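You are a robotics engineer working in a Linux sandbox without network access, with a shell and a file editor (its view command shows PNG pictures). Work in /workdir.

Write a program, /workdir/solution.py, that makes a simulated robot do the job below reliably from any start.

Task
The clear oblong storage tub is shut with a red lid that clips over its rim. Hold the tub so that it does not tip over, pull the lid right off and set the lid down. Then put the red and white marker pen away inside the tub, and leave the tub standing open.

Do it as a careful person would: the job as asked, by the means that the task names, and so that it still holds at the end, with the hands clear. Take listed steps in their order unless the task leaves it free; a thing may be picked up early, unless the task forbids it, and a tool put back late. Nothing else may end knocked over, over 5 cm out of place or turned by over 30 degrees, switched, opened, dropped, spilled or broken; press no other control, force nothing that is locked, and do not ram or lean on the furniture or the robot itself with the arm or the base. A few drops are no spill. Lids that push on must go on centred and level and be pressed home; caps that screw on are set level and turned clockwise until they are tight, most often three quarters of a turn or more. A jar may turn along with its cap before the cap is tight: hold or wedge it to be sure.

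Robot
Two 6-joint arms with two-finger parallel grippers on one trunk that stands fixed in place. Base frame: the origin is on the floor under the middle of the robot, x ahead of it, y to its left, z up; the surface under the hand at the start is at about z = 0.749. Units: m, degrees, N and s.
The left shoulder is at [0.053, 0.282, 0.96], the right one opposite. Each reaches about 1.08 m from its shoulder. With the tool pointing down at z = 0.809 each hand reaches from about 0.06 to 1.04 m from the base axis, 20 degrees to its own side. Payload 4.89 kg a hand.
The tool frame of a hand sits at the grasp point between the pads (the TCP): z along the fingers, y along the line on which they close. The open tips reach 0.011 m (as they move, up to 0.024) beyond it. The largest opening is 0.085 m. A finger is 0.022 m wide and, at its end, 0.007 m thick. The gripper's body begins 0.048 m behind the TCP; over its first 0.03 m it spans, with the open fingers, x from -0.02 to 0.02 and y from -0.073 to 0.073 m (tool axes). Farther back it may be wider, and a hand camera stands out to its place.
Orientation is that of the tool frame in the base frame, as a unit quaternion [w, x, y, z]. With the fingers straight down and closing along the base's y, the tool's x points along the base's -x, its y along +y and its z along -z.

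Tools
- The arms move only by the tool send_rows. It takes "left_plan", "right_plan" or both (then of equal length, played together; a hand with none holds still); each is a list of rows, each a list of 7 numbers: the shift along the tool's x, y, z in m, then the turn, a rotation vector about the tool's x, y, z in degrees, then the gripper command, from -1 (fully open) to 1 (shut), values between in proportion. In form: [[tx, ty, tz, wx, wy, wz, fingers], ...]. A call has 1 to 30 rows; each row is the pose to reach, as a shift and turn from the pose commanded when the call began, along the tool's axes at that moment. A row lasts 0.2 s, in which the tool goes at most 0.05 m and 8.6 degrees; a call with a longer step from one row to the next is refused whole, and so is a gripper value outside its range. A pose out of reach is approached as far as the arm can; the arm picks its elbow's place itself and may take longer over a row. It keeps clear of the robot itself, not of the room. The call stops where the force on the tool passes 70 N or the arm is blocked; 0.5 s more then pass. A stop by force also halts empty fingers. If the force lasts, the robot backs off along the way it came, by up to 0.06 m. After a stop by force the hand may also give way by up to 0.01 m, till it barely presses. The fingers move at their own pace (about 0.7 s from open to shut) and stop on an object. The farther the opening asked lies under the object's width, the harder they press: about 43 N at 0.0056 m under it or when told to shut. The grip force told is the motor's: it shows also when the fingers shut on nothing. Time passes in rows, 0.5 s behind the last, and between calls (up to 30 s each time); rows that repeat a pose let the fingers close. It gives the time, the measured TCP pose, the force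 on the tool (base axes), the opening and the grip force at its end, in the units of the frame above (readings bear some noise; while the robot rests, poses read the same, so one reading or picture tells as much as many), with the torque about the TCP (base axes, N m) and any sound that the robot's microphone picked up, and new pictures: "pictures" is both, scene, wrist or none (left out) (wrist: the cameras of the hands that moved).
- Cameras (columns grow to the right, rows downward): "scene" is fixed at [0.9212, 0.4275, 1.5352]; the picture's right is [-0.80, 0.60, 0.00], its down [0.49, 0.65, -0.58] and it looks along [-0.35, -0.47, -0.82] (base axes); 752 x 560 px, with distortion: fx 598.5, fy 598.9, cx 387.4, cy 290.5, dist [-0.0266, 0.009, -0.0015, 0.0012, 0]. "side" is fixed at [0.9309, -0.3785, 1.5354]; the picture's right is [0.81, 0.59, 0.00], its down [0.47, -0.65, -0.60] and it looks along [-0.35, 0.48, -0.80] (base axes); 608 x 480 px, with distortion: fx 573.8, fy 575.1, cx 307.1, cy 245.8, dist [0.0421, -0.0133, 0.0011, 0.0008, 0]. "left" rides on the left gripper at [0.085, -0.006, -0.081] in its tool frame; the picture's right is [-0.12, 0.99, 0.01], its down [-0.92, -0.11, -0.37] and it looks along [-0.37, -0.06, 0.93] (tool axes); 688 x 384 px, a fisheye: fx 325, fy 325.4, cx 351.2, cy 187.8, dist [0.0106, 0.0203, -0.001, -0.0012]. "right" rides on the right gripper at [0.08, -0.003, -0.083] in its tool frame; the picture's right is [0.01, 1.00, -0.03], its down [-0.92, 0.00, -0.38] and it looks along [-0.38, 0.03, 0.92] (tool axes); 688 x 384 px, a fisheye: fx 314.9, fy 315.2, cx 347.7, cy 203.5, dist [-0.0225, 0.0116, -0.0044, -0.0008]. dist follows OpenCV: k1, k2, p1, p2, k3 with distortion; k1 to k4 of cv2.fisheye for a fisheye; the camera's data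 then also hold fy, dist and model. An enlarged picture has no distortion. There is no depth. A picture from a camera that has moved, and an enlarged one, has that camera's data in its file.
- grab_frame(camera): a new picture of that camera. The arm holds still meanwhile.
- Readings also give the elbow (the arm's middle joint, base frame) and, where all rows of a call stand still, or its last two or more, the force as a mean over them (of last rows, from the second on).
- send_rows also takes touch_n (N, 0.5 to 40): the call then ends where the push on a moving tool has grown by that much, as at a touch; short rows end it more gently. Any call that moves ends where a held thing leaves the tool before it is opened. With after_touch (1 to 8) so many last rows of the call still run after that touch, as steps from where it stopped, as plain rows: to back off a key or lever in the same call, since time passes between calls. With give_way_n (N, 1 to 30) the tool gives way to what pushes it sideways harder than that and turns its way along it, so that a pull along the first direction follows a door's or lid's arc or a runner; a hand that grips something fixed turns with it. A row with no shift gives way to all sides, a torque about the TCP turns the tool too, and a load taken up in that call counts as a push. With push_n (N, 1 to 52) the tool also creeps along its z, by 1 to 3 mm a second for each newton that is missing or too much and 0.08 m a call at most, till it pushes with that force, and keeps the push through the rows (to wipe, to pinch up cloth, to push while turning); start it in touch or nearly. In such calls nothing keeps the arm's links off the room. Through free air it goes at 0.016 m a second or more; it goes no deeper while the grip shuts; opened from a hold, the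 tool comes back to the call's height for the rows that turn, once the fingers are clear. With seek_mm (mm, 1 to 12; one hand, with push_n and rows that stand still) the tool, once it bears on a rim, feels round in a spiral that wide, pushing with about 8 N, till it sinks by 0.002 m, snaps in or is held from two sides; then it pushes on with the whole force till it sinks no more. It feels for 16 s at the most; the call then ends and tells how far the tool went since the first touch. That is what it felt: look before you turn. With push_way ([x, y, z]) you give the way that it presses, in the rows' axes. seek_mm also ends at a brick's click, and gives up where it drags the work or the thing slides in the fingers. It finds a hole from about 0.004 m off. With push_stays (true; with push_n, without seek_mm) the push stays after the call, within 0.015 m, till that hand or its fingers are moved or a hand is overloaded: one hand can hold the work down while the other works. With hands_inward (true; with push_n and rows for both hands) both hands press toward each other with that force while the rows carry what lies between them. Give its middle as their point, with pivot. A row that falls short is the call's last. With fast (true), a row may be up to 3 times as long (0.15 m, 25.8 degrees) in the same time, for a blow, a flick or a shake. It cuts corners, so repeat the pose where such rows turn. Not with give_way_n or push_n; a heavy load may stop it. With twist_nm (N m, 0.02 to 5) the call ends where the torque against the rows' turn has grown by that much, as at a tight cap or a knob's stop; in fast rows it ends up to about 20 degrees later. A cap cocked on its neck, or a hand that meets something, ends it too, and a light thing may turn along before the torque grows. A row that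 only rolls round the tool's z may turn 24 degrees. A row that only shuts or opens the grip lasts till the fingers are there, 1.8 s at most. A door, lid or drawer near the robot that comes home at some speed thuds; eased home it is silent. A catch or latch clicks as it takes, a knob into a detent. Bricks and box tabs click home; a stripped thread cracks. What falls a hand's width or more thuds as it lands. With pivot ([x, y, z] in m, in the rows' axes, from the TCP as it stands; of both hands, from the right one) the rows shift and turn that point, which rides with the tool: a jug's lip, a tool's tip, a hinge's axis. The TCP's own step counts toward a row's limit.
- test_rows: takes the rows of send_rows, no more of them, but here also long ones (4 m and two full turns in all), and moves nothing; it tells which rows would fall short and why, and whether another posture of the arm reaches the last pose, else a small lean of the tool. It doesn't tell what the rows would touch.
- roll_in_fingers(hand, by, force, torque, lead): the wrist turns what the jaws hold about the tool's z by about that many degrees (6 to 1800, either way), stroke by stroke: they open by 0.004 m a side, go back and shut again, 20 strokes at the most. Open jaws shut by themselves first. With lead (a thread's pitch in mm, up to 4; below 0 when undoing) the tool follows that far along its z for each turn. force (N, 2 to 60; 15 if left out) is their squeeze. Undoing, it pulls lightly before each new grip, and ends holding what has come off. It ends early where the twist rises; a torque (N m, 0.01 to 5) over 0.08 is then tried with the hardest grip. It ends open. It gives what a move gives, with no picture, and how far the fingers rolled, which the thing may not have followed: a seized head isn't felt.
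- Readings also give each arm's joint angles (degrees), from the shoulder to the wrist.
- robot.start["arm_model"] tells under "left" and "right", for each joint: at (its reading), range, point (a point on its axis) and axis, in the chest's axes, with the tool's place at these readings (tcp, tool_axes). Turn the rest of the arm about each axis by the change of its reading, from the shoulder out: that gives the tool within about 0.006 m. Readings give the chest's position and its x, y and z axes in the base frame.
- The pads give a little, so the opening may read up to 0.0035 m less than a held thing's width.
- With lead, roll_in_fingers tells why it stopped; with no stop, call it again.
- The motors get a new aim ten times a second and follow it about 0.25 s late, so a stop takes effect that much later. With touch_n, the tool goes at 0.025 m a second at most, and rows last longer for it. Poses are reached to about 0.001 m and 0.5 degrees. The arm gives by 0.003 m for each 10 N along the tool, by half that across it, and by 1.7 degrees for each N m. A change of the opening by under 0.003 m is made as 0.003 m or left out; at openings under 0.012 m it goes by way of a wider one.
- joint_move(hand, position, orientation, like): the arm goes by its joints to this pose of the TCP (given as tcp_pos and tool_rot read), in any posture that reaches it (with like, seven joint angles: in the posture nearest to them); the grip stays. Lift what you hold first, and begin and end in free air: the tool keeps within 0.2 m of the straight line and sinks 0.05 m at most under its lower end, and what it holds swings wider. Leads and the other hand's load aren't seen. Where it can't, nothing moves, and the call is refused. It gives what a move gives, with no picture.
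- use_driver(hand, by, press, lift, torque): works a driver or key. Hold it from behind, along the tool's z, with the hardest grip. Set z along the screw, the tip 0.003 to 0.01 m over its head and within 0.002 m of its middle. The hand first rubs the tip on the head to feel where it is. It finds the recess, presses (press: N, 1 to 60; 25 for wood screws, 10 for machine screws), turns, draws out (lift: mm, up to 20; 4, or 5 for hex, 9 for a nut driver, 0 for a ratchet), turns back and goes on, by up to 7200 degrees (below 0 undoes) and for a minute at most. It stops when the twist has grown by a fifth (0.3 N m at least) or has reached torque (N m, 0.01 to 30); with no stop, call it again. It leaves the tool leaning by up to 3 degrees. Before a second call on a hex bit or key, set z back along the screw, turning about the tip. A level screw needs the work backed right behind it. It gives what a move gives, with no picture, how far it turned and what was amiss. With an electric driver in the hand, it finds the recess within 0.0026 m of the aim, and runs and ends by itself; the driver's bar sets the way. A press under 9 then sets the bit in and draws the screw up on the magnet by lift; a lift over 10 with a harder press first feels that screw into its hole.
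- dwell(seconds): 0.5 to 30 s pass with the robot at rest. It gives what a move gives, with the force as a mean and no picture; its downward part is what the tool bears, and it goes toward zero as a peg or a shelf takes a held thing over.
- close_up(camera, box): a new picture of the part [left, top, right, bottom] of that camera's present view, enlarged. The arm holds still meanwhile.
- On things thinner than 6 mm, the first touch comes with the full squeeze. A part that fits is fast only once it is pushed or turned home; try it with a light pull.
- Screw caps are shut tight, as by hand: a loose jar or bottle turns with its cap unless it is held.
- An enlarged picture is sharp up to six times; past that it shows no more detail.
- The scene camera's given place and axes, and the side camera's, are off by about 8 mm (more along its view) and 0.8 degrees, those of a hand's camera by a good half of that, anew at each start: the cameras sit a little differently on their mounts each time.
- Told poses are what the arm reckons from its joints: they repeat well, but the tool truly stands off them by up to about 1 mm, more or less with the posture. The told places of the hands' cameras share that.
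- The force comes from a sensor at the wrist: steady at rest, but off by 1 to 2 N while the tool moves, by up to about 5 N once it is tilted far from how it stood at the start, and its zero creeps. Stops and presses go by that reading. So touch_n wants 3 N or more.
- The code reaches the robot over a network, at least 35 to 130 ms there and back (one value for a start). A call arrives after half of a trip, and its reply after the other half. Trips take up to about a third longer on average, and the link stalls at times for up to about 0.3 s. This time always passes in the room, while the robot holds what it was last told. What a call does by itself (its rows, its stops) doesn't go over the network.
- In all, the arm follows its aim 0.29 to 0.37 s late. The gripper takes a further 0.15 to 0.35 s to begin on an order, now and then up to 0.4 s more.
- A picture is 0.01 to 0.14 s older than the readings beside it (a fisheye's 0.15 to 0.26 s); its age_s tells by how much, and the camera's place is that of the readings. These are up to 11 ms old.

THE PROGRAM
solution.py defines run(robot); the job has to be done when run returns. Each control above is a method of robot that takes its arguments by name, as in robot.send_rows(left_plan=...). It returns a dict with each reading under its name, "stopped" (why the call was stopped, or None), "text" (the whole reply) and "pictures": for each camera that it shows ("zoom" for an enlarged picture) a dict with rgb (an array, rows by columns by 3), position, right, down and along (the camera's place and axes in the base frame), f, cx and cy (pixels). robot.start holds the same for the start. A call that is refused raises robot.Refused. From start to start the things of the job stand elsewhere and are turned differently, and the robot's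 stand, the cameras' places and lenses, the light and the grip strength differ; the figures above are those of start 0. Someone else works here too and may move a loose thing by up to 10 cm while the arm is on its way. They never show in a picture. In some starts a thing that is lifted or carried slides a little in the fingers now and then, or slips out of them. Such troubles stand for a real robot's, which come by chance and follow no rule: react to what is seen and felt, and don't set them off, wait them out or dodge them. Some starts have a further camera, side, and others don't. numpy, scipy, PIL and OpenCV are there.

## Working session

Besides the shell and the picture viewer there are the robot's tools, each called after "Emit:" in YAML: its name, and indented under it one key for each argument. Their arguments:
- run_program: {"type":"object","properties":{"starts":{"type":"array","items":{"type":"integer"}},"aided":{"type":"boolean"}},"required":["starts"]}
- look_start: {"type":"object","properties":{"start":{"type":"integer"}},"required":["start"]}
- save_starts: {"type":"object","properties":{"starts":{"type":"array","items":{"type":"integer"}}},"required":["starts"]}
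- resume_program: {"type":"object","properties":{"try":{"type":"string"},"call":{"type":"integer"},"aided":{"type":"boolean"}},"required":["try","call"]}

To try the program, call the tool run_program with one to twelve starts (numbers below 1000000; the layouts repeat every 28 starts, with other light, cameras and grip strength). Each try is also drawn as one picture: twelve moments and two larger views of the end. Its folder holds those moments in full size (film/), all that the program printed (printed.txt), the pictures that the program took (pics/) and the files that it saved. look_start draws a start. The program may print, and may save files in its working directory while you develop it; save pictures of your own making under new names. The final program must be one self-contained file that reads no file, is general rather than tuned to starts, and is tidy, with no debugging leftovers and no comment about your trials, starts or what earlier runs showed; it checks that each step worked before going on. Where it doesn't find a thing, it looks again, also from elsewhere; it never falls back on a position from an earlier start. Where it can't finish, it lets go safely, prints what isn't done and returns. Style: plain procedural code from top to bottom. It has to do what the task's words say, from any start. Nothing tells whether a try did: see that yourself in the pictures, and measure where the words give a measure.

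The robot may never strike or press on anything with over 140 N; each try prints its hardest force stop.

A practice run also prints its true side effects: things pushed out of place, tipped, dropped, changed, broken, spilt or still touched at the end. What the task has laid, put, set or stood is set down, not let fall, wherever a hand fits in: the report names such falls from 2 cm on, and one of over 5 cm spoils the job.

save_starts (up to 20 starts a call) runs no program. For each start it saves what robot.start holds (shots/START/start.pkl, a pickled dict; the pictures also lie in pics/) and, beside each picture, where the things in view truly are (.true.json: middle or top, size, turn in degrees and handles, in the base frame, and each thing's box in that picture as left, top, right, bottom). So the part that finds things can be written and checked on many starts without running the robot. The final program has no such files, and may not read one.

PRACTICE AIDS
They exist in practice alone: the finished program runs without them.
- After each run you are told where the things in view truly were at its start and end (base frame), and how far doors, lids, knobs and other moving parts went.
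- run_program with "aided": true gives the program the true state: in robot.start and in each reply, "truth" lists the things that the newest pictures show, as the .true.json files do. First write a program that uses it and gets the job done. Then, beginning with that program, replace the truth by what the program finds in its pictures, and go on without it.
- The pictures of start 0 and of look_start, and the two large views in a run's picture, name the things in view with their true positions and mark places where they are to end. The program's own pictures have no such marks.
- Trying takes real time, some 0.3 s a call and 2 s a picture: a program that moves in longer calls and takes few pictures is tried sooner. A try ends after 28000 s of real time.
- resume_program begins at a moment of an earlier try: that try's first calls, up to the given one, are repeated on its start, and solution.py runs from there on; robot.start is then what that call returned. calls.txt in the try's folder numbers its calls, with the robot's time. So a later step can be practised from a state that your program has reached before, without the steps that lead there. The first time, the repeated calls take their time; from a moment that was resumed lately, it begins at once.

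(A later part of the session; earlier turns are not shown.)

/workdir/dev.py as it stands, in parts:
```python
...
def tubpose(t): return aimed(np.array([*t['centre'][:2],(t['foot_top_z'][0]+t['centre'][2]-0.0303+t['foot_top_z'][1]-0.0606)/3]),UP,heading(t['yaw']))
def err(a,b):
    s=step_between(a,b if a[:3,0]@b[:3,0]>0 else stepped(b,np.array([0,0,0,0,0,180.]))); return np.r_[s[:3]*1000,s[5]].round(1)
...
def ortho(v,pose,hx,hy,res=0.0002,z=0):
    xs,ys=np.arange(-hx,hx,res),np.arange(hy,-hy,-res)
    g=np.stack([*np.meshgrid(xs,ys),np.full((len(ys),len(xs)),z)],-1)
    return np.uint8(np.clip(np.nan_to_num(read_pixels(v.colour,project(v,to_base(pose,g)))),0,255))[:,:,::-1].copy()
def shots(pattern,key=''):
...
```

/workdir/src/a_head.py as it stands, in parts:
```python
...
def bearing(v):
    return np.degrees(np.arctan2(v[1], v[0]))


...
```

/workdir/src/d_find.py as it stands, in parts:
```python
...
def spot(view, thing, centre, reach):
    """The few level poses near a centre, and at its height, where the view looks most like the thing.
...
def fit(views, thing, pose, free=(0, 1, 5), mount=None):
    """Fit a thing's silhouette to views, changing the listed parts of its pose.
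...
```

```bash
cd /workdir && cat src/e_map.py src/f_tub.py src/g_lid.py src/y_run.py src/z_dev.py; cat dev.py; cat t4.py
```

```text
# ---------------------------------------------------------------- the room on the table

def roughness(view, grid):
    """How fast hue and brightness change across a grid in the table's plane; NaN where it is not seen."""
    colour = np.log(read_pixels(cv2.GaussianBlur(view.colour, (0, 0), 1.0), project(view, grid)) + 20)
    colour -= 0.7 * colour.mean(-1, keepdims=True)
    return np.sqrt(sum((slope ** 2).sum(-1) for slope in np.gradient(colour, axis=(0, 1))))


def front_edge(grid, rough, tub):
    """The sharpest straight line in front of the tub, as a pose with x into the table."""
    own = to_own(tub, grid)
    near = np.linalg.norm(own, axis=-1) < 0.4
    sharp, seen = np.nansum(np.minimum(rough, 0.1), 0)[near], np.isfinite(rough).sum(0)[near]
    bins = np.arange(-0.3, -0.05, CELL)
    lines = []
    for angle in np.arange(-50, 50, 0.5):
        depth = own[near] @ heading(angle)
        means = np.histogram(depth, bins, weights=sharp)[0] / (np.histogram(depth, bins, weights=seen)[0] + 50)
        lines.append((means.max(), angle, bins[means.argmax()] + CELL / 2))
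    _, angle, depth = max(lines)
    return tub @ aimed(depth * heading(angle), UP, heading(angle))


def chart_table(views, tub, pen):
    """Find the table's edge, and the bare table as the smooth surface that the tub stands on.

    Tub and pen are left out of the chart; all else that is not seen to be bare counts as clutter.
    """
    grid = table_grid(tub[:3, 3], 0.7)
    rough = np.array([roughness(view, grid) for view in views])
    edge = front_edge(grid, rough, tub)
    depth = to_own(edge, grid)[..., 0]
    from_tub = beyond(tub, TUB_HALF, grid)
    bare = (depth < 0.03) | (from_tub < 0.04) | (beyond(pen, PEN_HALF, grid) < 0.02)
    for smooth in rough < 0.02:
        patches, count = ndimage.label(ndimage.binary_opening(smooth & (depth > 0.01) & (from_tub > 0.04)))
        along_edge = np.bincount(patches[(depth < 0.08) & (from_tub < 0.45)], minlength=count + 1)
        bare |= ndimage.binary_dilation((patches > 0) & (along_edge[patches] > 200), iterations=2)
    clumps, _ = ndimage.label(ndimage.binary_opening(~bare))
    area = (clumps > 0) * np.bincount(clumps.ravel())[clumps] * CELL ** 2
    from_any, from_big = (CELL * (ndimage.distance_transform_edt(area < least) -
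                                  ndimage.distance_transform_edt(area >= least)) for least in (0.025 ** 2, 0.055 ** 2))
    return SimpleNamespace(edge=edge, corner=grid[0, 0], from_any=from_any, from_big=from_big)


def charted(job, distances, points):
    """How far, seen from above, points lie from the clutter."""
    return np.nan_to_num(read_pixels(distances.T, (points - job.table.corner)[..., :2] / CELL), nan=0.5)


def depth_of(job, points):
    """How far behind the table's front edge points lie."""
    return to_own(job.table.edge, points)[..., 0]


def footprint(pose, half):
    return to_base(pose, spaced(rounded_oblong(half, half[1] / 2, 0), 30))


def followed(job, hand, poses, flip=1):
    """The steps of a way with the arm's posture at each, or None if the arm cannot follow it."""
    way = filled_in(poses, 0.04, 15)
    stances = [posture(job.arms[hand], pose, flip) for pose in way]
    if not all(stances) or np.abs(np.diff([stance.joints for stance in stances], axis=0)).max(initial=0) > 50:
        return None
    return list(zip(way, stances))


def arm_balls(steps):
    """Centres and radii of balls that cover hand, wrist and lower forearm at each step of a way."""
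    centres = [[*to_base(pose, HAND_BALLS[:, :3]), stance.wrist, stance.knuckle, stance.cuff,
                (3 * stance.cuff + stance.elbow) / 4] for pose, stance in steps]
    return np.concatenate(centres), np.tile([*HAND_BALLS[:, 3], *[JOINT_RADIUS] * 4], len(steps))


def from_block(pose, half, height, points):
    """How far points lie from an oblong block of this footprint and height."""
    return np.hypot(beyond(pose, half, points), np.maximum(np.abs(to_own(pose, points)[:, 2]) - height, 0))


def clearance(job, hand, poses, *obstacles):
    """The arm's least distance from the clutter and other obstacles along a way; -inf if it cannot go there.

    An obstacle is a function that tells how far points lie from it.
    """
    steps = followed(job, hand, poses)
    if steps is None:
        return -np.inf
    centres, radii = arm_balls(steps)
    heights = centres[:, 2] - job.tub[2, 3]
    from_clutter = np.maximum(charted(job, job.table.from_big, centres) - OVERHANG * heights, heights - CLUTTER_HEIGHT)
    return (np.array([from_clutter, *(obstacle(centres) for obstacle in obstacles)]) - radii).min()


def best_choice(choices, cost, room, what):
    """The choice with the most room for its cost. Room beyond AMPLE_ROOM counts for nothing."""
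    best, chosen = -np.inf, None
    for choice in sorted(choices, key=lambda choice: cost(*choice)):
        if AMPLE_ROOM - cost(*choice) <= best:
            break
        worth = min(room(*choice), AMPLE_ROOM) - cost(*choice)
        if worth > best:
            best, chosen = worth, choice
    if chosen is None:
        raise Setback(f"there is no way to {what}")
    return chosen


# ---------------------------------------------------------------- holding the tub

def holder_way(tub):
    """The holder's way to the tub's near end: in free air, looking, in front of it, and gripping."""
    grip = aimed([-0.05, 0, 0.021], dipped(AHEAD, 24), UP)
    return [tub @ shifted(grip, by) for by in ([-0.095, 0, 0.16], [-0.095, 0, 0.06], [-0.075, 0, 0], [0, 0, 0])]


def survey(job):
    """Find lid and pen roughly, and give the tub to the arm that one of its ends points at."""
    job.lid = search(job, "lid", ROUGH_TABLE_Z + LID_SEAT, HANDS)
    job.pen = search(job, "pen", ROUGH_TABLE_Z + PEN_RADIUS, HANDS)
    job.holder, job.opener = sorted(HANDS, key=lambda hand: abs(to_own(job.lid, job.arms[hand].base)[1]))
    job.side = 1 if job.holder == "left" else -1
    rest(job, job.opener)


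def facing_away(job, pose):
    """Of an oblong's two like poses, the one whose x points away from the holder's shoulder."""
    outward = pose[:3, 3] - job.arms[job.holder].base
    return pose if pose[:3, 0] @ outward > 0 else turned(pose, pose[:3, 3], UP, 180)


def measure_shut_tub(job, views):
    """Fit the lid, and the mount of the holder's camera, to the views. Tells whether they all agree."""
    lid, mount, share = fit(views, "lid", job.lid, (0, 1, 2, 5), job.mounts[job.holder])
    if share > job.least_share:
        job.lid, job.mounts[job.holder] = facing_away(job, lid), mount
        job.tub = shifted(job.lid, -LID_SEAT * UP)
    return share > job.least_share


def view_shut_tub(job, spread):
    """Look down on the lid from three sides. Tells whether it was seen to lie still."""
    job.top_views = []
    for turn in (spread, 0, -spread):
        facing = heading(bearing(facing_away(job, job.lid)[:3, 0]) + job.side * turn)
        job.top_views.append(look_down(job, job.holder, job.lid[:3, 3], 0.3, facing))
        _, lid = sight(job.top_views[-1], "lid", job.lid[:3, 3], 0.14)
        if lid is not None:
            job.lid = lid
    return measure_shut_tub(job, job.top_views)


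def close_in_on_tub(job):
    """Slip the jaws round the tub, measuring it at each stage, and grip it. Tells whether it is held."""
    hand, views = job.holder, list(job.top_views)
    for stage, stride in (1, 0.02), (2, 0.01), (3, 0.005):
        if not move(job, hand, holder_way(job.tub)[stage], stride=stride, touch_n=6):
            return False
        views.append(take_view(job, hand))
        if not measure_shut_tub(job, views):
            return False
    set_jaws(job, hand, 0)
    return abs(opening(job, hand) - TUB_WAIST) < 0.004


def leave_tub(job):
    """Open the holder and take it back the way it came."""
    set_jaws(job, job.holder, FULLY_OPEN)
    free, _, front, _ = holder_way(job.tub)
    if tool_pose(job, job.holder)[2, 3] < front[2, 3] + 0.02:
        travel(job, job.holder, front, stride=0.008)
    travel(job, job.holder, free)


def hold_tub(job):
    """Each new attempt looks from other sides, and allows more for glare and red things behind the lid."""
    for attempt in range(TRIES):
        job.least_share = 0.65 - 0.06 * attempt
        if not view_shut_tub(job, 80 - 12 * attempt):
            job.lid = search(job, "lid", job.lid[2, 3], [job.holder])
            continue
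        way = holder_way(job.tub)
        job.flip = -1 if followed(job, job.holder, way, -1) else 1
        swing_to(job, job.holder, way[0], job.flip)
        if close_in_on_tub(job):
            job.home = job.tub
            return
        leave_tub(job)
    raise Setback("the tub could not be gripped")


def slide_tub(job, tub):
    """Slide the held tub over the table."""
    if not np.allclose(job.tub, tub):
        travel(job, job.holder, holder_way(tub)[-1], stride=0.008, swing=2.5)
    job.tub = tub


def release_tub(job):
    slide_tub(job, job.home)
    leave_tub(job)


# ---------------------------------------------------------------- the lid

def clamp_pose(job, lid, dip):
    """The opener's pose with one finger over and one under the lid's long edge."""
    inward = job.side * LEFTWARD
    z = dipped(inward, dip)
    return lid @ aimed(-0.0354 * inward + 0.004 * UP - TIP * z, z, -AHEAD)


def opener_way(job, lid):
    """The opener's way: in free air, beside the lid, clamping, peeling it about its far edge, and lifting it."""
    inward = job.side * lid[:3, 1]
    clamp = clamp_pose(job, lid, 30)
    beside = shifted(clamp, -0.05 * clamp[:3, 2])
    free = shifted(beside, 0.17 * UP + 0.08 * level(job.arms[job.opener].base - beside[:3, 3]))
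    hinge = lid[:3, 3] + 0.046 * inward + 0.01 * UP
    peel = [turned(clamp, hinge, np.cross(UP, inward), angle) for angle in (5, 10, 15, 20)]
    return [free, beside, clamp, *peel, shifted(peel[-1], 0.025 * UP + 0.008 * inward)]


def chart_strip(job):
    """Have the opener look over the table on its side of the tub, and chart it."""
    target = to_base(job.tub, [0.03, -0.28 * job.side, 0])
    views = [*job.top_views, look_down(job, job.opener, target, 0.44, job.tub[:3, 0])]
    for view in reversed(views):
        _, pen = sight(view, "pen", on_table(job, job.pen[:3, 3], PEN_RADIUS), 0.25)
        if pen is not None:
            job.pen = pen
            break
    job.table = chart_table(views, job.tub, job.pen)


def on_table(job, point, height):
    return np.r_[point[:2], job.tub[2, 3] + height]


def plan_opening(job):
    """The nearest place for the tub where the opener reaches its lid with room to spare."""
    edge, pen = job.table.edge, footprint(job.pen, PEN_HALF)

    def placed(slide, pull, turn):
        return shifted(turned(job.home, job.home[:3, 3], UP, turn), -edge[:3, :2] @ [pull, job.side * slide])

    def room(*choice):
        tub = placed(*choice)
        arm_room = clearance(job, job.opener, opener_way(job, shifted(tub, LID_SEAT * UP)))
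        slide = [holder_way(job.home)[-1], holder_way(tub)[-1]]
        if arm_room == -np.inf or not followed(job, job.holder, slide, job.flip):
            return -np.inf
        from_pen = min(beyond(step, LID_HALF, pen).min() for step in filled_in([job.home, tub], 0.04, 15))
        return min(arm_room, charted(job, job.table.from_any, footprint(tub, LID_HALF)).min(), from_pen - 0.01)

    pulls = np.arange(0, max(depth_of(job, job.home[:3, 3]) - 0.085, 0.01), 0.03)
    return placed(*best_choice(product(np.arange(0, 0.31, 0.02), pulls, range(-40, 41, 5)),
                               lambda slide, pull, turn: 0.06 * (slide + pull) + 0.0002 * abs(turn),
                               room, "reach the lid with the other hand"))


def clamp_lid(job, clamp):
    """Feel the way in under the lid's edge till the lower finger meets the tub's wall, and shut the jaws."""
    hand = job.opener
    move(job, hand, shifted(clamp, -0.004 * clamp[:3, 2]), stride=0.003, touch_n=5)
    job.jaws[hand] = 0.027
    move(job, hand, shifted(clamp, 0.01 * clamp[:3, 2]), stride=0.001, touch_n=4)
    set_jaws(job, hand, 0)


def pull_lid_off(job):
    """Peel the lid off the held tub. It is off once it has popped or has come up with the hand."""
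    hand = job.opener
    chart_strip(job)
    slide_tub(job, plan_opening(job))
    job.lid = shifted(job.tub, LID_SEAT * UP)
    free, beside, clamp, *peel = opener_way(job, job.lid)
    swing_to(job, hand, free)
    job.jaws[hand] = AJAR
    for _ in range(TRIES):
        travel(job, hand, beside)
        clamp_lid(job, clamp)
        way = [shifted(pose, tool_pose(job, hand)[:3, 3] - clamp[:3, 3]) for pose in peel]
        lifted = holds(job, hand) and move(job, hand, *way, stride=0.003, swing=2) and holds(job, hand)
        if lifted or job.popped:
            return
        unclamp(job)
    raise Setback("the lid did not come off")


def unclamp(job):
    """Open the opener, keeping its lower finger where it is, and draw it back level."""
    hand = job.opener
    here = tool_pose(job, hand)
    eased = shifted(here, (AJAR - opening(job, hand)) / 2 * np.sign(here[2, 1]) * here[:3, 1] + 0.001 * UP)
    job.jaws[hand] = AJAR
    move(job, hand, eased, stride=0.002)
    travel(job, hand, shifted(eased, -0.04 * level(here[:3, 2])), stride=0.004)


def lay_way(job, lid):
    """The opener's way with the lid: clear of the tub, just above a spot, down on it, and away empty."""
    clear = clamp_pose(job, job.tub @ shifted(np.eye(4), [0.01, -0.11 * job.side, 0.085]), 38)
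    down = clamp_pose(job, shifted(lid, 0.004 * UP), 38)
    return [clear, shifted(down, 0.03 * UP), down, shifted(down, 0.15 * UP - 0.04 * level(down[:3, 2]))]


def plan_lid_spot(job, arm_room):
    """A pose for the lid on bare table, clear of edge, tub, pen and clutter, and with room for the arm."""
    edge, pen = job.table.edge, footprint(job.pen, PEN_HALF)

    def placed(aside, depth, turn):
        place = [depth, to_own(edge, job.tub[:3, 3])[1] - job.side * aside, LID_FLAPS]
        return edge @ aimed(place, UP, heading(job.side * turn))

    def room(*choice):
        lid = placed(*choice)
        rim = footprint(lid, LID_HALF)
        under_hand = shifted(lid, -0.11 * job.side * lid[:3, 1])
        least = min(depth_of(job, rim).min() - 0.01, charted(job, job.table.from_any, rim).min() - 0.005,
                    beyond(job.tub, TUB_HALF, rim).min() - 0.035, beyond(job.home, TUB_HALF, rim).min() - 0.035,
                    beyond(lid, LID_HALF, pen).min() - 0.03, beyond(under_hand, (0.025, 0.07), pen).min() - 0.015)
        return min(least, arm_room(lid)) if least > -0.012 else -np.inf

    def cost(aside, depth, turn):
        in_pen_way = aside < job.side * (job.tub[:3, 3] - job.pen[:3, 3]) @ edge[:3, 1]
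        return 0.02 * aside + 0.01 * abs(depth - 0.12) + 0.00004 * abs(turn) + 0.015 * in_pen_way

    return placed(*best_choice(product(np.arange(0.14, 0.65, 0.02), np.arange(0.07, 0.2, 0.01), range(-90, 31, 15)),
                               cost, room, "set the lid down"))


def lay_lid(job):
    """Carry the clamped lid to bare table and lower it. Tells whether it was felt to land on the table."""
    hand = job.opener
    pen = look(job, "pen", on_table(job, job.pen[:3, 3], PEN_RADIUS), 0.25)
    if pen is not None and gap(pen, job.pen)[0] > 0.035:
        job.pen = pen
    centres, radii = arm_balls(followed(job, job.holder, holder_way(job.tub)[-1:], job.flip))

    def arm_room(lid):
        return clearance(job, hand, lay_way(job, lid), lambda points: (cdist(points, centres) - radii).min(1))

    clear, low, down, _ = lay_way(job, plan_lid_spot(job, arm_room))
    if move(job, hand, clear, low, stride=0.015, swing=5) and holds(job, hand):
        move(job, hand, shifted(down, -0.012 * UP), stride=0.002, touch_n=4)
    job.lid = tool_pose(job, hand) @ np.linalg.inv(clamp_pose(job, np.eye(4), 38))
    return holds(job, hand) and gap(tool_pose(job, hand), down)[0] < 0.009


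def withdraw_opener(job):
    """Take the opener up over the table's edge, and then back to its shoulder. Returns its view from above."""
    hand, inward = job.opener, job.table.edge[:3, 0]
    unclamp(job)
    here = tool_pose(job, hand)
    move(job, hand, make_pose(on_table(job, here[:3, 3], 0.18), here[:3, :3]))
    set_jaws(job, hand, FULLY_OPEN)
    place = on_table(job, job.lid[:3, 3] - depth_of(job, job.lid[:3, 3]) * inward, 0)
    view = look_down(job, hand, place, 0.42, level(place - job.arms[hand].base) + inward)
    rest(job, hand)
    return view


def set_lid_down(job):
    """Lay the lid on the table and let go of the tub. A lid that has gone astray is seen to by the holder."""
    landed = holds(job, job.opener) and lay_lid(job)
    _, lid = sight(withdraw_opener(job), "lid", on_table(job, job.lid[:3, 3], LID_FLAPS), 0.03)
    release_tub(job)
    if landed and lid is not None:
        job.lid = lid
    else:
        settle_lid(job)


# ---------------------------------------------------------------- the job

def begin(robot):
    """The record of what is known about robot and things."""
    start = robot.start
    job = SimpleNamespace(robot=robot, now=start, popped=False, next_end=1, jaws=dict.fromkeys(HANDS, FULLY_OPEN),
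                          arms={hand: read_arm(start, hand) for hand in HANDS},
                          mounts={camera: np.zeros(6) for camera in start["pictures"]},
                          all_cameras=sorted(start["pictures"], key=lambda camera: camera in HANDS))
    job.cameras = {hand: np.linalg.inv(tool_pose(job, hand)) @ make_view(start["pictures"][hand]).told
                   for hand in HANDS}
    return job


def let_go(job, hand):
    """Lower what a hand carries till it touches, open the hand and draw it back."""
    if holds(job, hand) and opening(job, hand) < AJAR:
        here = tool_pose(job, hand)
        move(job, hand, make_pose(on_table(job, here[:3, 3], 0.02), here[:3, :3]), stride=0.004, touch_n=4)
    set_jaws(job, hand, min(opening(job, hand) + 0.012, FULLY_OPEN))
    here = tool_pose(job, hand)
    move(job, hand, shifted(here, -0.1 * here[:3, 2]), stride=0.005, touch_n=10)


def run(robot):
    job = begin(robot)
    steps = [(survey, "finding tub and pen"), (hold_tub, "holding the tub"), (pull_lid_off, "pulling the lid off"),
             (set_lid_down, "setting the lid down"), (stow_pen, "putting the pen into the tub")]
    for done, (step, _) in enumerate(steps):
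        try:
            step(job)
        except (Setback, robot.Refused) as trouble:
            print(f"Stopped, because {trouble}. Not done: {', '.join(name for _, name in steps[done:])}.")
            for hand in sorted(HANDS, key=lambda hand: opening(job, hand)):
                with suppress(robot.Refused):
                    let_go(job, hand)
            return
    print("The lid lies on the table, and the pen is inside the open tub.")




# ---- development tracing
import pickle as _pk, sys as _sys
np.set_printoptions(precision=4,suppress=True,linewidth=200)
_LOG=[]; _TR={}; _F=open('trace.txt','w'); _print=print
def _tr(*a): _print(*a,file=_F,flush=True)
def _p(pose): return 'None' if pose is None else f'{pose[:3,3].round(4)} yaw {bearing(pose[:3,0]):.1f} pitch {np.degrees(np.arcsin(pose[2,0])):.1f}'
def _t(thing):
    t=_TR.get({'lid':'lid','tub':'trimmings tub','pen':'marker pen'}[thing]); return '' if t is None else f"| true {t['centre']} {t['yaw']} tilt {t['tilt']} z {t['foot_top_z']}"
_DROPS=[]
def _drop(robot,who,kw):
    key=[k for k in kw if k.endswith('_plan')]
    if not(_DROPS and key and who.endswith(_DROPS[0][0]) and 'touch_n' not in kw and kw[key[0]][0][6]==1): return
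    key=key[0]; rows=kw[key]; k=_DROPS[0][1]
    if k>len(rows) and len(rows)==30: _DROPS[0][1]-=30; return
    if k<0 and len(rows)==30: return
    _DROPS.pop(0); k=max(1,min(k,len(rows)) if k>0 else len(rows)+k); text=''
    if 'pen' in who: robot.send_rows(**{key:[r[:6]+[1 if i<k-1 else 0] for i,r in enumerate(rows[:k+2])]})
    else:
        text=robot.send_rows(**{key:rows[:k]})['text']; robot.send_rows(**{key:[[0,0,0,0,0,0,0]]*2+[[0,0,-0.04,0,0,0,0]]*4})
    r=robot.send_rows(**{key:[[0,0,0,0,0,0,1]]*4}); r['stopped']='DEV DROP'; r['text']+=text; return r
class _Bot:
    def __init__(s,r): s.r=r; s.start=r.start; s.Refused=r.Refused; s.n=0; s.last=r.start
    def __getattr__(s,name):
        def call(**kw):
            s.n+=1; f=_sys._getframe(1); names=[]
            while f and f.f_code.co_name not in('run','<module>'):
                if f.f_code.co_name[0] not in '<_': names.append(f.f_code.co_name)
                f=f.f_back
            who='/'.join(names[::-1])
            r=_drop(s.r,who,kw) or getattr(s.r,name)(**kw)
            for t in r.get('truth',[]): _TR[t['name']]=t
            if name=='grab_frame':
                _LOG.append((s.n,who,kw['camera'],{k:v for k,v in r['pictures'][kw['camera']].items() if k!='rgb'},r.get('truth'),_JOB[0].mounts[kw['camera']].copy(),{h:tool_pose(_JOB[0],h) for h in HANDS})); _tr(s.n,who,kw['camera'])
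            elif name!='dwell':
                h=kw.get('hand') or ('left' if 'left_plan' in kw else 'right')
                ex=[l[:160] for l in r['text'].split('\n') if l.strip() and not l.startswith(('left','right','chest','t:','truth'))]
                _tr(s.n,who,h[0],'t',r['t'],r[h+'_tcp_pos'],'F',r[h+'_force'],'w',r[h+'_width'],'STOP '+str(r['stopped']) if r['stopped'] else '',ex or '')
            return r
        return call
_fit,_sight,_best,_run,_begin,_chart=fit,sight,best_choice,run,begin,chart_table
_JOB=[]
def begin(robot):
    _JOB.append(_begin(robot)); return _JOB[0]
def fit(views,thing,pose,*a):
    r=_fit(views,thing,pose,*a)
    if _sys._getframe(1).f_code.co_name not in('sight',): _tr('     fit',thing,len(views),_p(r[0]),'share %.2f'%r[2],'' if r[1] is None else r[1],_t(thing))
    return r
def sight(view,thing,*a):
    r=_sight(view,thing,*a); _tr('     sight',thing,'%.2f'%r[0],_p(r[1]),_t(thing)); return r
def best_choice(choices,cost,room,what):
    import time; t=time.process_time(); r=_best(choices,cost,room,what); _tr('     CHOICE',what,[x if isinstance(x,str) else round(float(x),3) for x in r],'room %.3f'%room(*r),'%.1fs'%(time.process_time()-t)); return r
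def chart_table(views,tub,pen):
    tb=_chart(views,tub,pen); g=table_grid(tub[:3,3],0.7)
    im=np.uint8(np.nan_to_num(read_pixels(views[-1].colour,project(views[-1],g))))[:,:,::-1].copy()
    m=tb.from_any<0; im[m]=im[m]//2+np.uint8([100,0,0]); im[np.abs(to_own(tb.edge,g)[...,0])<0.002]=(0,255,0)
    cv2.imwrite('chart.png',im); _tr('     edge',_p(tb.edge),'tub depth',to_own(tb.edge,tub[:3,3])[0].round(3)); return tb
def run(robot):
    _DROPS[:]=_PLAN(np.random.default_rng(int(robot.start['pictures']['scene']['rgb'].sum()))); _tr('DROPS',_DROPS)
    try: _run(_Bot(robot))
    finally: _pk.dump(_LOG,open('log.pkl','wb'))
_close,_locate=lined_up,locate
def lined_up(*a):
    r=_close(*a); _tr('     close',_p(r),_t('pen')); return r
def locate(job,thing,pose):
    r=_locate(job,thing,pose); _tr('     LOCATED',thing,_p(r),'tilt %.0f'%np.degrees(np.arccos(r[2,2])),_t(thing)); return r
import glob,pickle,time,sys,json,os
exec(''.join(open(f).read() for f in sorted(glob.glob('/workdir/'+os.environ.get('SRC','src')+'/[a-y]_*.py'))))
np.set_printoptions(precision=4,suppress=True,linewidth=200)
def logs():
    for f in sorted(glob.glob('/workdir/runs/013*/**/log.pkl',recursive=True)):
        log,st=pickle.load(open(f,'rb')); T={t['name']:t for t in st['truth']}
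        yield f.split('/')[3],log,st,T
def tubpose(t): return aimed(np.array([*t['centre'][:2],(t['foot_top_z'][0]+t['centre'][2]-0.0303+t['foot_top_z'][1]-0.0606)/3]),UP,heading(t['yaw']))
def err(a,b):
    s=step_between(a,b if a[:3,0]@b[:3,0]>0 else stepped(b,np.array([0,0,0,0,0,180.]))); return np.r_[s[:3]*1000,s[5]].round(1)
def loadpic(f):
    d=json.load(open(f.replace('.png','.json'))); d={k:(np.array(v) if isinstance(v,list) else v) for k,v in d.items()}
    d['rgb']=cv2.imread(f)[:,:,::-1].copy(); return d
def ortho(v,pose,hx,hy,res=0.0002,z=0):
    xs,ys=np.arange(-hx,hx,res),np.arange(hy,-hy,-res)
    g=np.stack([*np.meshgrid(xs,ys),np.full((len(ys),len(xs)),z)],-1)
    return np.uint8(np.clip(np.nan_to_num(read_pixels(v.colour,project(v,to_base(pose,g)))),0,255))[:,:,::-1].copy()
def shots(pattern,key=''):
    for d in sorted(glob.glob('/workdir/runs/'+pattern)):
        try: log=pickle.load(open(d+'/log.pkl','rb'))
        except Exception: continue
        files=[f for f in sorted(glob.glob(d+'/pics/*.png')) if '/000_' not in f][-len(log):]
        for (n,who,cam,lens,truth,mount,tools),f0 in zip(log,files):
            if key in who+':'+cam:
                f=[f0]; assert cam in f0
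                if f: yield SimpleNamespace(name=f"{d.split('/')[-1]}/{n}",who=who,cam=cam,view=make_view({**lens,'rgb':cv2.imread(f[0])[:,:,::-1].copy()},mount),T={t['name']:t for t in truth or []},tools=tools,file=f[0])
def rebuild(d):
    from tr import truth
    ss=list(shots(d)); n=int(d.split('start')[1])%28; st=pickle.load(open(f'/workdir/shots/{n if n<14 else 0}/start.pkl','rb'))
    top=[s for s in ss if 'view_shut_tub' in s.who][-3:]; strip=[s for s in ss if 'chart_strip' in s.who][0]
    T={k:v for s in ss[:ss.index(strip)+1] for k,v in s.T.items()} if 0 else {k:v for s in [ss[0],ss[1],*top,strip] for k,v in s.T.items()}
    job=begin(SimpleNamespace(start=st)); job.holder,job.opener,job.side,job.flip='left','right',1,-1
    job.now=dict(st); job.now['left_joint angles']=[0,0,0,0,0,-30,0]
    job.tub=job.home=facing_away(job,tubpose(T['trimmings tub'])); p=T['marker pen']; job.pen=aimed(np.array(p['centre']),UP,heading(p['yaw']))
    job.table=chart_table([s.view for s in top+[strip]],job.tub,job.pen); return job
def pose_at(arm,j):
    side=np.sign(arm.offset); pan,lean,_,bend,q4,q5,q6=j
    ahead=heading(side*pan); across=np.cross(UP,ahead)
    cuff=arm.base+arm.upper*dipped(ahead,lean-90)+arm.fore*dipped(ahead,lean+bend-90)
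    link=dipped(ahead,lean+bend-q4)
    z=side*across*np.cos(np.radians(q5))+np.cross(across,link)*np.sin(np.radians(q5))
    return stepped(aimed(cuff+arm.offset*across+arm.link*link+arm.tool*z,z,-link),np.array([0,0,0,0,0,side*q6]))
def bulge(arm,p,f,q,g):
    a,b=posture(arm,p,f).joints,posture(arm,q,g).joints
    assert gap(pose_at(arm,a),p)[1]<0.1 and gap(pose_at(arm,b),q)[0]<1e-3,(gap(pose_at(arm,a),p),gap(pose_at(arm,b),q))
    P=np.array([pose_at(arm,a+(b-a)*t)[:3,3] for t in np.linspace(0,1,21)]); d=P[-1]-P[0]
    t=np.clip((P-P[0])@d/(d@d),0,1)
    return round(float(np.linalg.norm(P-P[0]-t[:,None]*d,axis=1).max()),3),round(float(min(P[0,2],P[-1,2])-P[:,2].min()),3)
from dev import *
from multiprocessing import Pool
NAME={'lid':'lid','tub':'trimmings tub','pen':'marker pen'}
def work(d):
    out=[]; ss=list(shots(d)); T={k:v for s in ss[:8][::-1] for k,v in s.T.items()}; seen=set(); prev=None
    for s in ss:
        T.update(s.T); z=T['trimmings tub']['foot_top_z'][0]; jobs=[]
        if 'survey' in s.who and s.cam not in seen: seen.add(s.cam); jobs=[('lid',0.801,0.8),('pen',0.759,0.8)]
        elif s.who.endswith('view_shut_tub/take_view'): jobs=[('lid',0.801,0.14)]
        elif 'chart_strip' in s.who or 'lay_lid' in s.who: jobs=[('pen',z+0.009,0.25)]
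        elif 'locate_tub' in s.who: jobs=[('tub',z,0.12)]
        elif 'stow_pen/locate/' in s.who:
            if prev is not None:
                t=T['marker pen']; c=np.array(t['centre']); views=[prev.view,s.view]; t0=time.process_time()
                fs=[fit(views,'pen',g,(0,1,2,4,5)) for v,r in product(views,(0,0.03,0.06)) for _,g in spot(v,'pen',np.r_[c[:2],z+0.009+r],0.25)]
                good=[f[2] for f in fs if np.linalg.norm(f[0][:3,3]-c)<0.007]; bad=[(f[2],np.linalg.norm(f[0][:3,3]-c)) for f in fs if np.linalg.norm(f[0][:3,3]-c)>=0.007]
                out.append((s.name,'locate',s.cam,'pen',True,max(good,default=0),max(bad,default=(0,0)),time.process_time()-t0)); prev=None
            else: prev=s
        for thing,h,reach in jobs:
            if NAME[thing] not in T: continue
            c=np.r_[T[NAME[thing]]['centre'][:2],h]; t0=time.process_time()
            r,p=sight(s.view,thing,np.array([.65,0,h]) if reach>0.5 else c,reach)
            out.append((s.name,s.who.split('/')[1] if 'survey' not in s.who else 'survey',s.cam,thing,NAME[thing] in s.T,r,None if p is None else np.linalg.norm(p[:2,3]-c[:2]),time.process_time()-t0))
    return out
if __name__=='__main__':
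    ds={d.split('start')[1]:d[5:] for d in sorted(glob.glob('runs/0*')) if int(d[5:8])>=int(sys.argv[1]) and glob.glob(d+'/log.pkl')}
    with Pool() as p: res=sum(p.map(work,list(ds.values()),1),[])
    import collections; G=collections.defaultdict(list)
    for r in res: G[r[3],r[1]].append(r)
    nm=lambda r:r[0].split('start')[1]
    for k,v in G.items():
        print('##',k,len(v),'time %.1f'%max(r[7] for r in v))
        if k[1]=='locate': print('  ',*['%s:%.2f vs %.2f@%.3f'%(nm(r),r[5],*r[6]) for r in sorted(v,key=lambda r:r[5]-r[6][0])[:8]]); print('  far',*['%s:%.2f@%.2f'%(nm(r),*r[6]) for r in sorted([r for r in v if r[6][1]>0.06],key=lambda r:-r[6][0])[:6]]); continue
        print('  missed',[nm(r) for r in v if r[6] is None and r[4]]); print('  wrong',['%s:%.2f@%.2f'%(nm(r),r[5],r[6]) for r in v if r[6] and r[6]>0.03])
        print('  weak',['%s:%.2f'%(nm(r),r[5]) for r in sorted([r for r in v if r[6] and r[6]<=0.03],key=itemgetter(5))[:6]])
```

```bash
cd /workdir && cat > t7.py <<'EOF'
from dev import *
ims=[]
for s in shots('036_start49','locate_tub'):
    T=tubpose(s.T['trimmings tub']); v=s.view
    print(s.name, 'true', T[:3,3], bearing(T[:3,0]))
    for score,g in spot(v,'tub',T[:3,3],0.12):
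        for free in [(0,1,5),(0,1,2,5)]:
            p,_,sh=fit([v],'tub',g,free); print('   spot %.2f'%score,err(T,g),free,'->',err(T,p),'%.2f'%sh)
    for free in [(0,1,5),(0,1,2,5)]:
        p,_,sh=fit([v],'tub',T,free); print('   from true',free,err(T,p),'%.2f'%sh)
    ims.append(ortho(v,T,0.14,0.1,0.0005,0.06))
cv2.imwrite('/tmp/tub49.png',np.vstack([np.hstack(ims[:3]),np.hstack((ims+ims)[3:6])]))
EOF
python t7.py
```

```text
036_start49/52 true [0.85  0.185 0.748] -54.0
   spot 0.90 [-0.  0.  0. -0.] (0, 1, 5) -> [-12.7   0.1   0.   -0. ] 0.58
   spot 0.90 [-0.  0.  0. -0.] (0, 1, 2, 5) -> [-15.7  -5.2  19.5   1.7] 0.54
   spot 0.50 [-59.1  47.9   0.  -78. ] (0, 1, 5) -> [-59.6  38.9   0.  -77.4] 0.34
   spot 0.50 [-59.1  47.9   0.  -78. ] (0, 1, 2, 5) -> [-73.3  37.6  56.5 -77.6] 0.36
   spot 0.47 [-37.  -37.4   0.  -78. ] (0, 1, 5) -> [-42.8 -36.8   0.  -77.5] 0.40
   spot 0.47 [-37.  -37.4   0.  -78. ] (0, 1, 2, 5) -> [-49.7 -47.7  37.8 -77.5] 0.38
   spot 0.43 [85.6  2.1  0.   6. ] (0, 1, 5) -> [98.9 -1.4  0.  -1.6] 0.26
   spot 0.43 [85.6  2.1  0.   6. ] (0, 1, 2, 5) -> [78.  -7.2 19.4 -2. ] 0.30
   from true (0, 1, 5) [-12.7   0.1   0.   -0. ] 0.58
   from true (0, 1, 2, 5) [-15.7  -5.2  19.5   1.7] 0.54
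036_start49/55 true [0.85  0.185 0.748] -54.0
   spot 0.77 [-0.  0.  0. -0.] (0, 1, 5) -> [-0.2  1.3  0.   0.4] 0.58
   spot 0.77 [-0.  0.  0. -0.] (0, 1, 2, 5) -> [-0.3  1.1  0.5  0.3] 0.58
   spot 0.64 [-133.8  -41.2    0.   -72. ] (0, 1, 5) -> [-132.8  -44.3    0.   -77.4] 0.57
   spot 0.64 [-133.8  -41.2    0.   -72. ] (0, 1, 2, 5) -> [-132.4  -44.6    4.3  -77.6] 0.54
   spot 0.53 [  -1.1 -137.6    0.   -78. ] (0, 1, 5) -> [  -5.3 -134.7    0.   -78.1] 0.44
   spot 0.53 [  -1.1 -137.6    0.   -78. ] (0, 1, 2, 5) -> [  -5.4 -138.2   11.3  -77.9] 0.39
   spot 0.47 [-46.2  38.5   0.  -78. ] (0, 1, 5) -> [-43.5  34.6   0.  -77.6] 0.38
   spot 0.47 [-46.2  38.5   0.  -78. ] (0, 1, 2, 5) -> [-42.7  12.3  61.9 -77.9] 0.41
   from true (0, 1, 5) [-0.2  1.3  0.   0.4] 0.58
   from true (0, 1, 2, 5) [-0.3  1.1  0.5  0.3] 0.58
036_start49/58 true [0.85  0.185 0.748] -54.0
   spot 0.98 [-0.  0.  0. -0.] (0, 1, 5) -> [ 0.2  0.1  0.  -0. ] 0.97
   spot 0.98 [-0.  0.  0. -0.] (0, 1, 2, 5) -> [ 0.4  0.  -0.7 -0. ] 0.96
   spot 0.65 [-142.3   -5.4    0.   -78. ] (0, 1, 5) -> [-142.7   -4.7    0.   -77.1] 0.47
   spot 0.65 [-142.3   -5.4    0.   -78. ] (0, 1, 2, 5) -> [-144.7   -6.1  -12.6  -77.5] 0.57
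   spot 0.47 [-50.6  66.4   0.  -72. ] (0, 1, 5) -> [-54.2  66.8   0.  -77.1] 0.33
   spot 0.47 [-50.6  66.4   0.  -72. ] (0, 1, 2, 5) -> [-62.1  80.6  41.5 -77.2] 0.37
   spot 0.44 [-33.8 -39.7   0.  -84. ] (0, 1, 5) -> [-31.  -36.7   0.  -77.8] 0.38
   spot 0.44 [-33.8 -39.7   0.  -84. ] (0, 1, 2, 5) -> [-36.6 -29.5  33.8 -77.7] 0.38
   from true (0, 1, 5) [ 0.2  0.1  0.  -0. ] 0.97
   from true (0, 1, 2, 5) [ 0.4  0.  -0.7 -0. ] 0.96
036_start49/73 true [0.85  0.185 0.748] -54.0
   spot 0.90 [-0.  0.  0. -0.] (0, 1, 5) -> [-13.1   0.1   0.   -0. ] 0.60
   spot 0.90 [-0.  0.  0. -0.] (0, 1, 2, 5) -> [-15.9  -3.8  19.3   4. ] 0.49
   spot 0.50 [-64.7  47.    0.  -78. ] (0, 1, 5) -> [-59.6  38.1   0.  -77.5] 0.36
   spot 0.50 [-64.7  47.    0.  -78. ] (0, 1, 2, 5) -> [-69.9  38.8  41.6 -77.5] 0.36
   spot 0.47 [-37.  -37.4   0.   90. ] (0, 1, 5) -> [-42.9 -36.9   0.  -77.5] 0.38
   spot 0.47 [-37.  -37.4   0.   90. ] (0, 1, 2, 5) -> [-48.3 -44.7  28.8 -77.5] 0.40
   spot 0.42 [85.6  2.1  0.   6. ] (0, 1, 5) -> [97.4 -0.8  0.  -0.8] 0.32
   spot 0.42 [85.6  2.1  0.   6. ] (0, 1, 2, 5) -> [77.8 -7.2 20.4 -1.3] 0.28
   from true (0, 1, 5) [-13.1   0.1   0.   -0. ] 0.60
   from true (0, 1, 2, 5) [-15.9  -3.8  19.3   4. ] 0.49
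036_start49/99 true [0.85  0.185 0.748] -54.0
   spot 0.91 [-5.6 -0.9  0.  -0. ] (0, 1, 5) -> [-15.6   0.3   0.    0.1] 0.60
   spot 0.91 [-5.6 -0.9  0.  -0. ] (0, 1, 2, 5) -> [-19.6  -5.7  22.2   2.8] 0.56
   spot 0.52 [-45.9 -35.9   0.  -84. ] (0, 1, 5) -> [-45.3 -37.    0.  -77.5] 0.40
   spot 0.52 [-45.9 -35.9   0.  -84. ] (0, 1, 2, 5) -> [-50.2 -43.1  22.7 -77.5] 0.42
   spot 0.48 [-55.  40.   0. -78.] (0, 1, 5) -> [-61.6  36.5   0.  -77.5] 0.38
   spot 0.48 [-55.  40.   0. -78.] (0, 1, 2, 5) -> [-73.7  35.6  44.9 -77.6] 0.38
   spot 0.44 [   8.9 -110.3    0.    -0. ] (0, 1, 5) -> [  10.1 -108.     0.    -2.8] 0.25
   spot 0.44 [   8.9 -110.3    0.    -0. ] (0, 1, 2, 5) -> [   5.5 -107.6   15.7   -2.6] 0.32
   from true (0, 1, 5) [0.4 0.3 0.  0.2] 1.00
   from true (0, 1, 2, 5) [ 1.1  0.5 -1.4  0.2] 1.00
036_start49/123 true [0.85  0.185 0.748] -54.0
   spot 0.91 [-5.6 -0.9  0.  -0. ] (0, 1, 5) -> [0.1 0.2 0.  0.2] 1.00
   spot 0.91 [-5.6 -0.9  0.  -0. ] (0, 1, 2, 5) -> [ 0.3  0.3 -0.8  0.2] 1.00
   spot 0.50 [-79.7  87.6   0.  -84. ] (0, 1, 5) -> [-69.3  80.3   0.  -78.1] 0.45
   spot 0.50 [-79.7  87.6   0.  -84. ] (0, 1, 2, 5) -> [-65.2  84.4 -19.6 -78.2] 0.50
   spot 0.49 [-60.6  39.1   0.  -78. ] (0, 1, 5) -> [-59.5  37.5   0.  -77.5] 0.38
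   spot 0.49 [-60.6  39.1   0.  -78. ] (0, 1, 2, 5) -> [-69.3  36.3  40.8 -77.6] 0.40
   spot 0.47 [  2.4 -51.2   0.   12. ] (0, 1, 5) -> [ -3.7 -48.3   0.   12.1] 0.25
   spot 0.47 [  2.4 -51.2   0.   12. ] (0, 1, 2, 5) -> [ -7.4 -49.9  16.3  12.3] 0.27
   from true (0, 1, 5) [-13.2   0.2   0.    0.1] 0.61
   from true (0, 1, 2, 5) [-15.6  -5.7  19.4   0.7] 0.53
036_start49/140 true [0.795 0.144 0.748] -54.0
   spot 0.97 [-5.6 -0.9  0.  -0. ] (0, 1, 5) -> [-5.   0.6  0.   0.4] 0.66
   spot 0.97 [-5.6 -0.9  0.  -0. ] (0, 1, 2, 5) -> [-5.6 -0.8  5.9  1.4] 0.70
   spot 0.48 [-49.4  40.9   0.  -78. ] (0, 1, 5) -> [-49.9  36.2   0.  -78.7] 0.42
   spot 0.48 [-49.4  40.9   0.  -78. ] (0, 1, 2, 5) -> [-63.5  33.3  45.9 -78.6] 0.39
   spot 0.47 [48.8 -0.9  0.  -6. ] (0, 1, 5) -> [61.4  0.9  0.   0.3] 0.39
   spot 0.47 [48.8 -0.9  0.  -6. ] (0, 1, 2, 5) -> [45.2 -8.7 28.6 -1.3] 0.34
   spot 0.44 [-63.   90.3   0.  -84. ] (0, 1, 5) -> [-60.3  88.9   0.  -77. ] 0.39
   spot 0.44 [-63.   90.3   0.  -84. ] (0, 1, 2, 5) -> [-73.1  80.7  46.4 -77.2] 0.40
   from true (0, 1, 5) [-5.1  0.6  0.   0.5] 0.66
   from true (0, 1, 2, 5) [-5.6 -0.8  5.9  1.4] 0.71
036_start49/157 true [0.849 0.184 0.748] -53.0
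   spot 0.90 [-5.6 -0.8  0.  -1. ] (0, 1, 5) -> [0.5 0.7 0.  0.5] 1.00
   spot 0.90 [-5.6 -0.8  0.  -1. ] (0, 1, 2, 5) -> [ 0.9  0.8 -1.1  0.5] 1.00
   spot 0.51 [-78.2  89.    0.  -85. ] (0, 1, 5) -> [-69.9  88.7   0.  -79.3] 0.47
   spot 0.51 [-78.2  89.    0.  -85. ] (0, 1, 2, 5) -> [-80.5  82.4  47.5 -79.2] 0.44
   spot 0.49 [-35.9  52.1   0.  -19. ] (0, 1, 5) -> [-26.6  52.3   0.  -26.8] 0.28
   spot 0.49 [-35.9  52.1   0.  -19. ] (0, 1, 2, 5) -> [-23.6  52.6 -10.2 -25.8] 0.29
   spot 0.46 [-46.5 -35.1   0.  -85. ] (0, 1, 5) -> [-44.  -36.9   0.  -78.5] 0.42
   spot 0.46 [-46.5 -35.1   0.  -85. ] (0, 1, 2, 5) -> [-47.9 -42.1  19.4 -78.5] 0.40
   from true (0, 1, 5) [0.5 0.7 0.  0.5] 1.00
   from true (0, 1, 2, 5) [ 0.9  0.8 -1.1  0.5] 1.00
```

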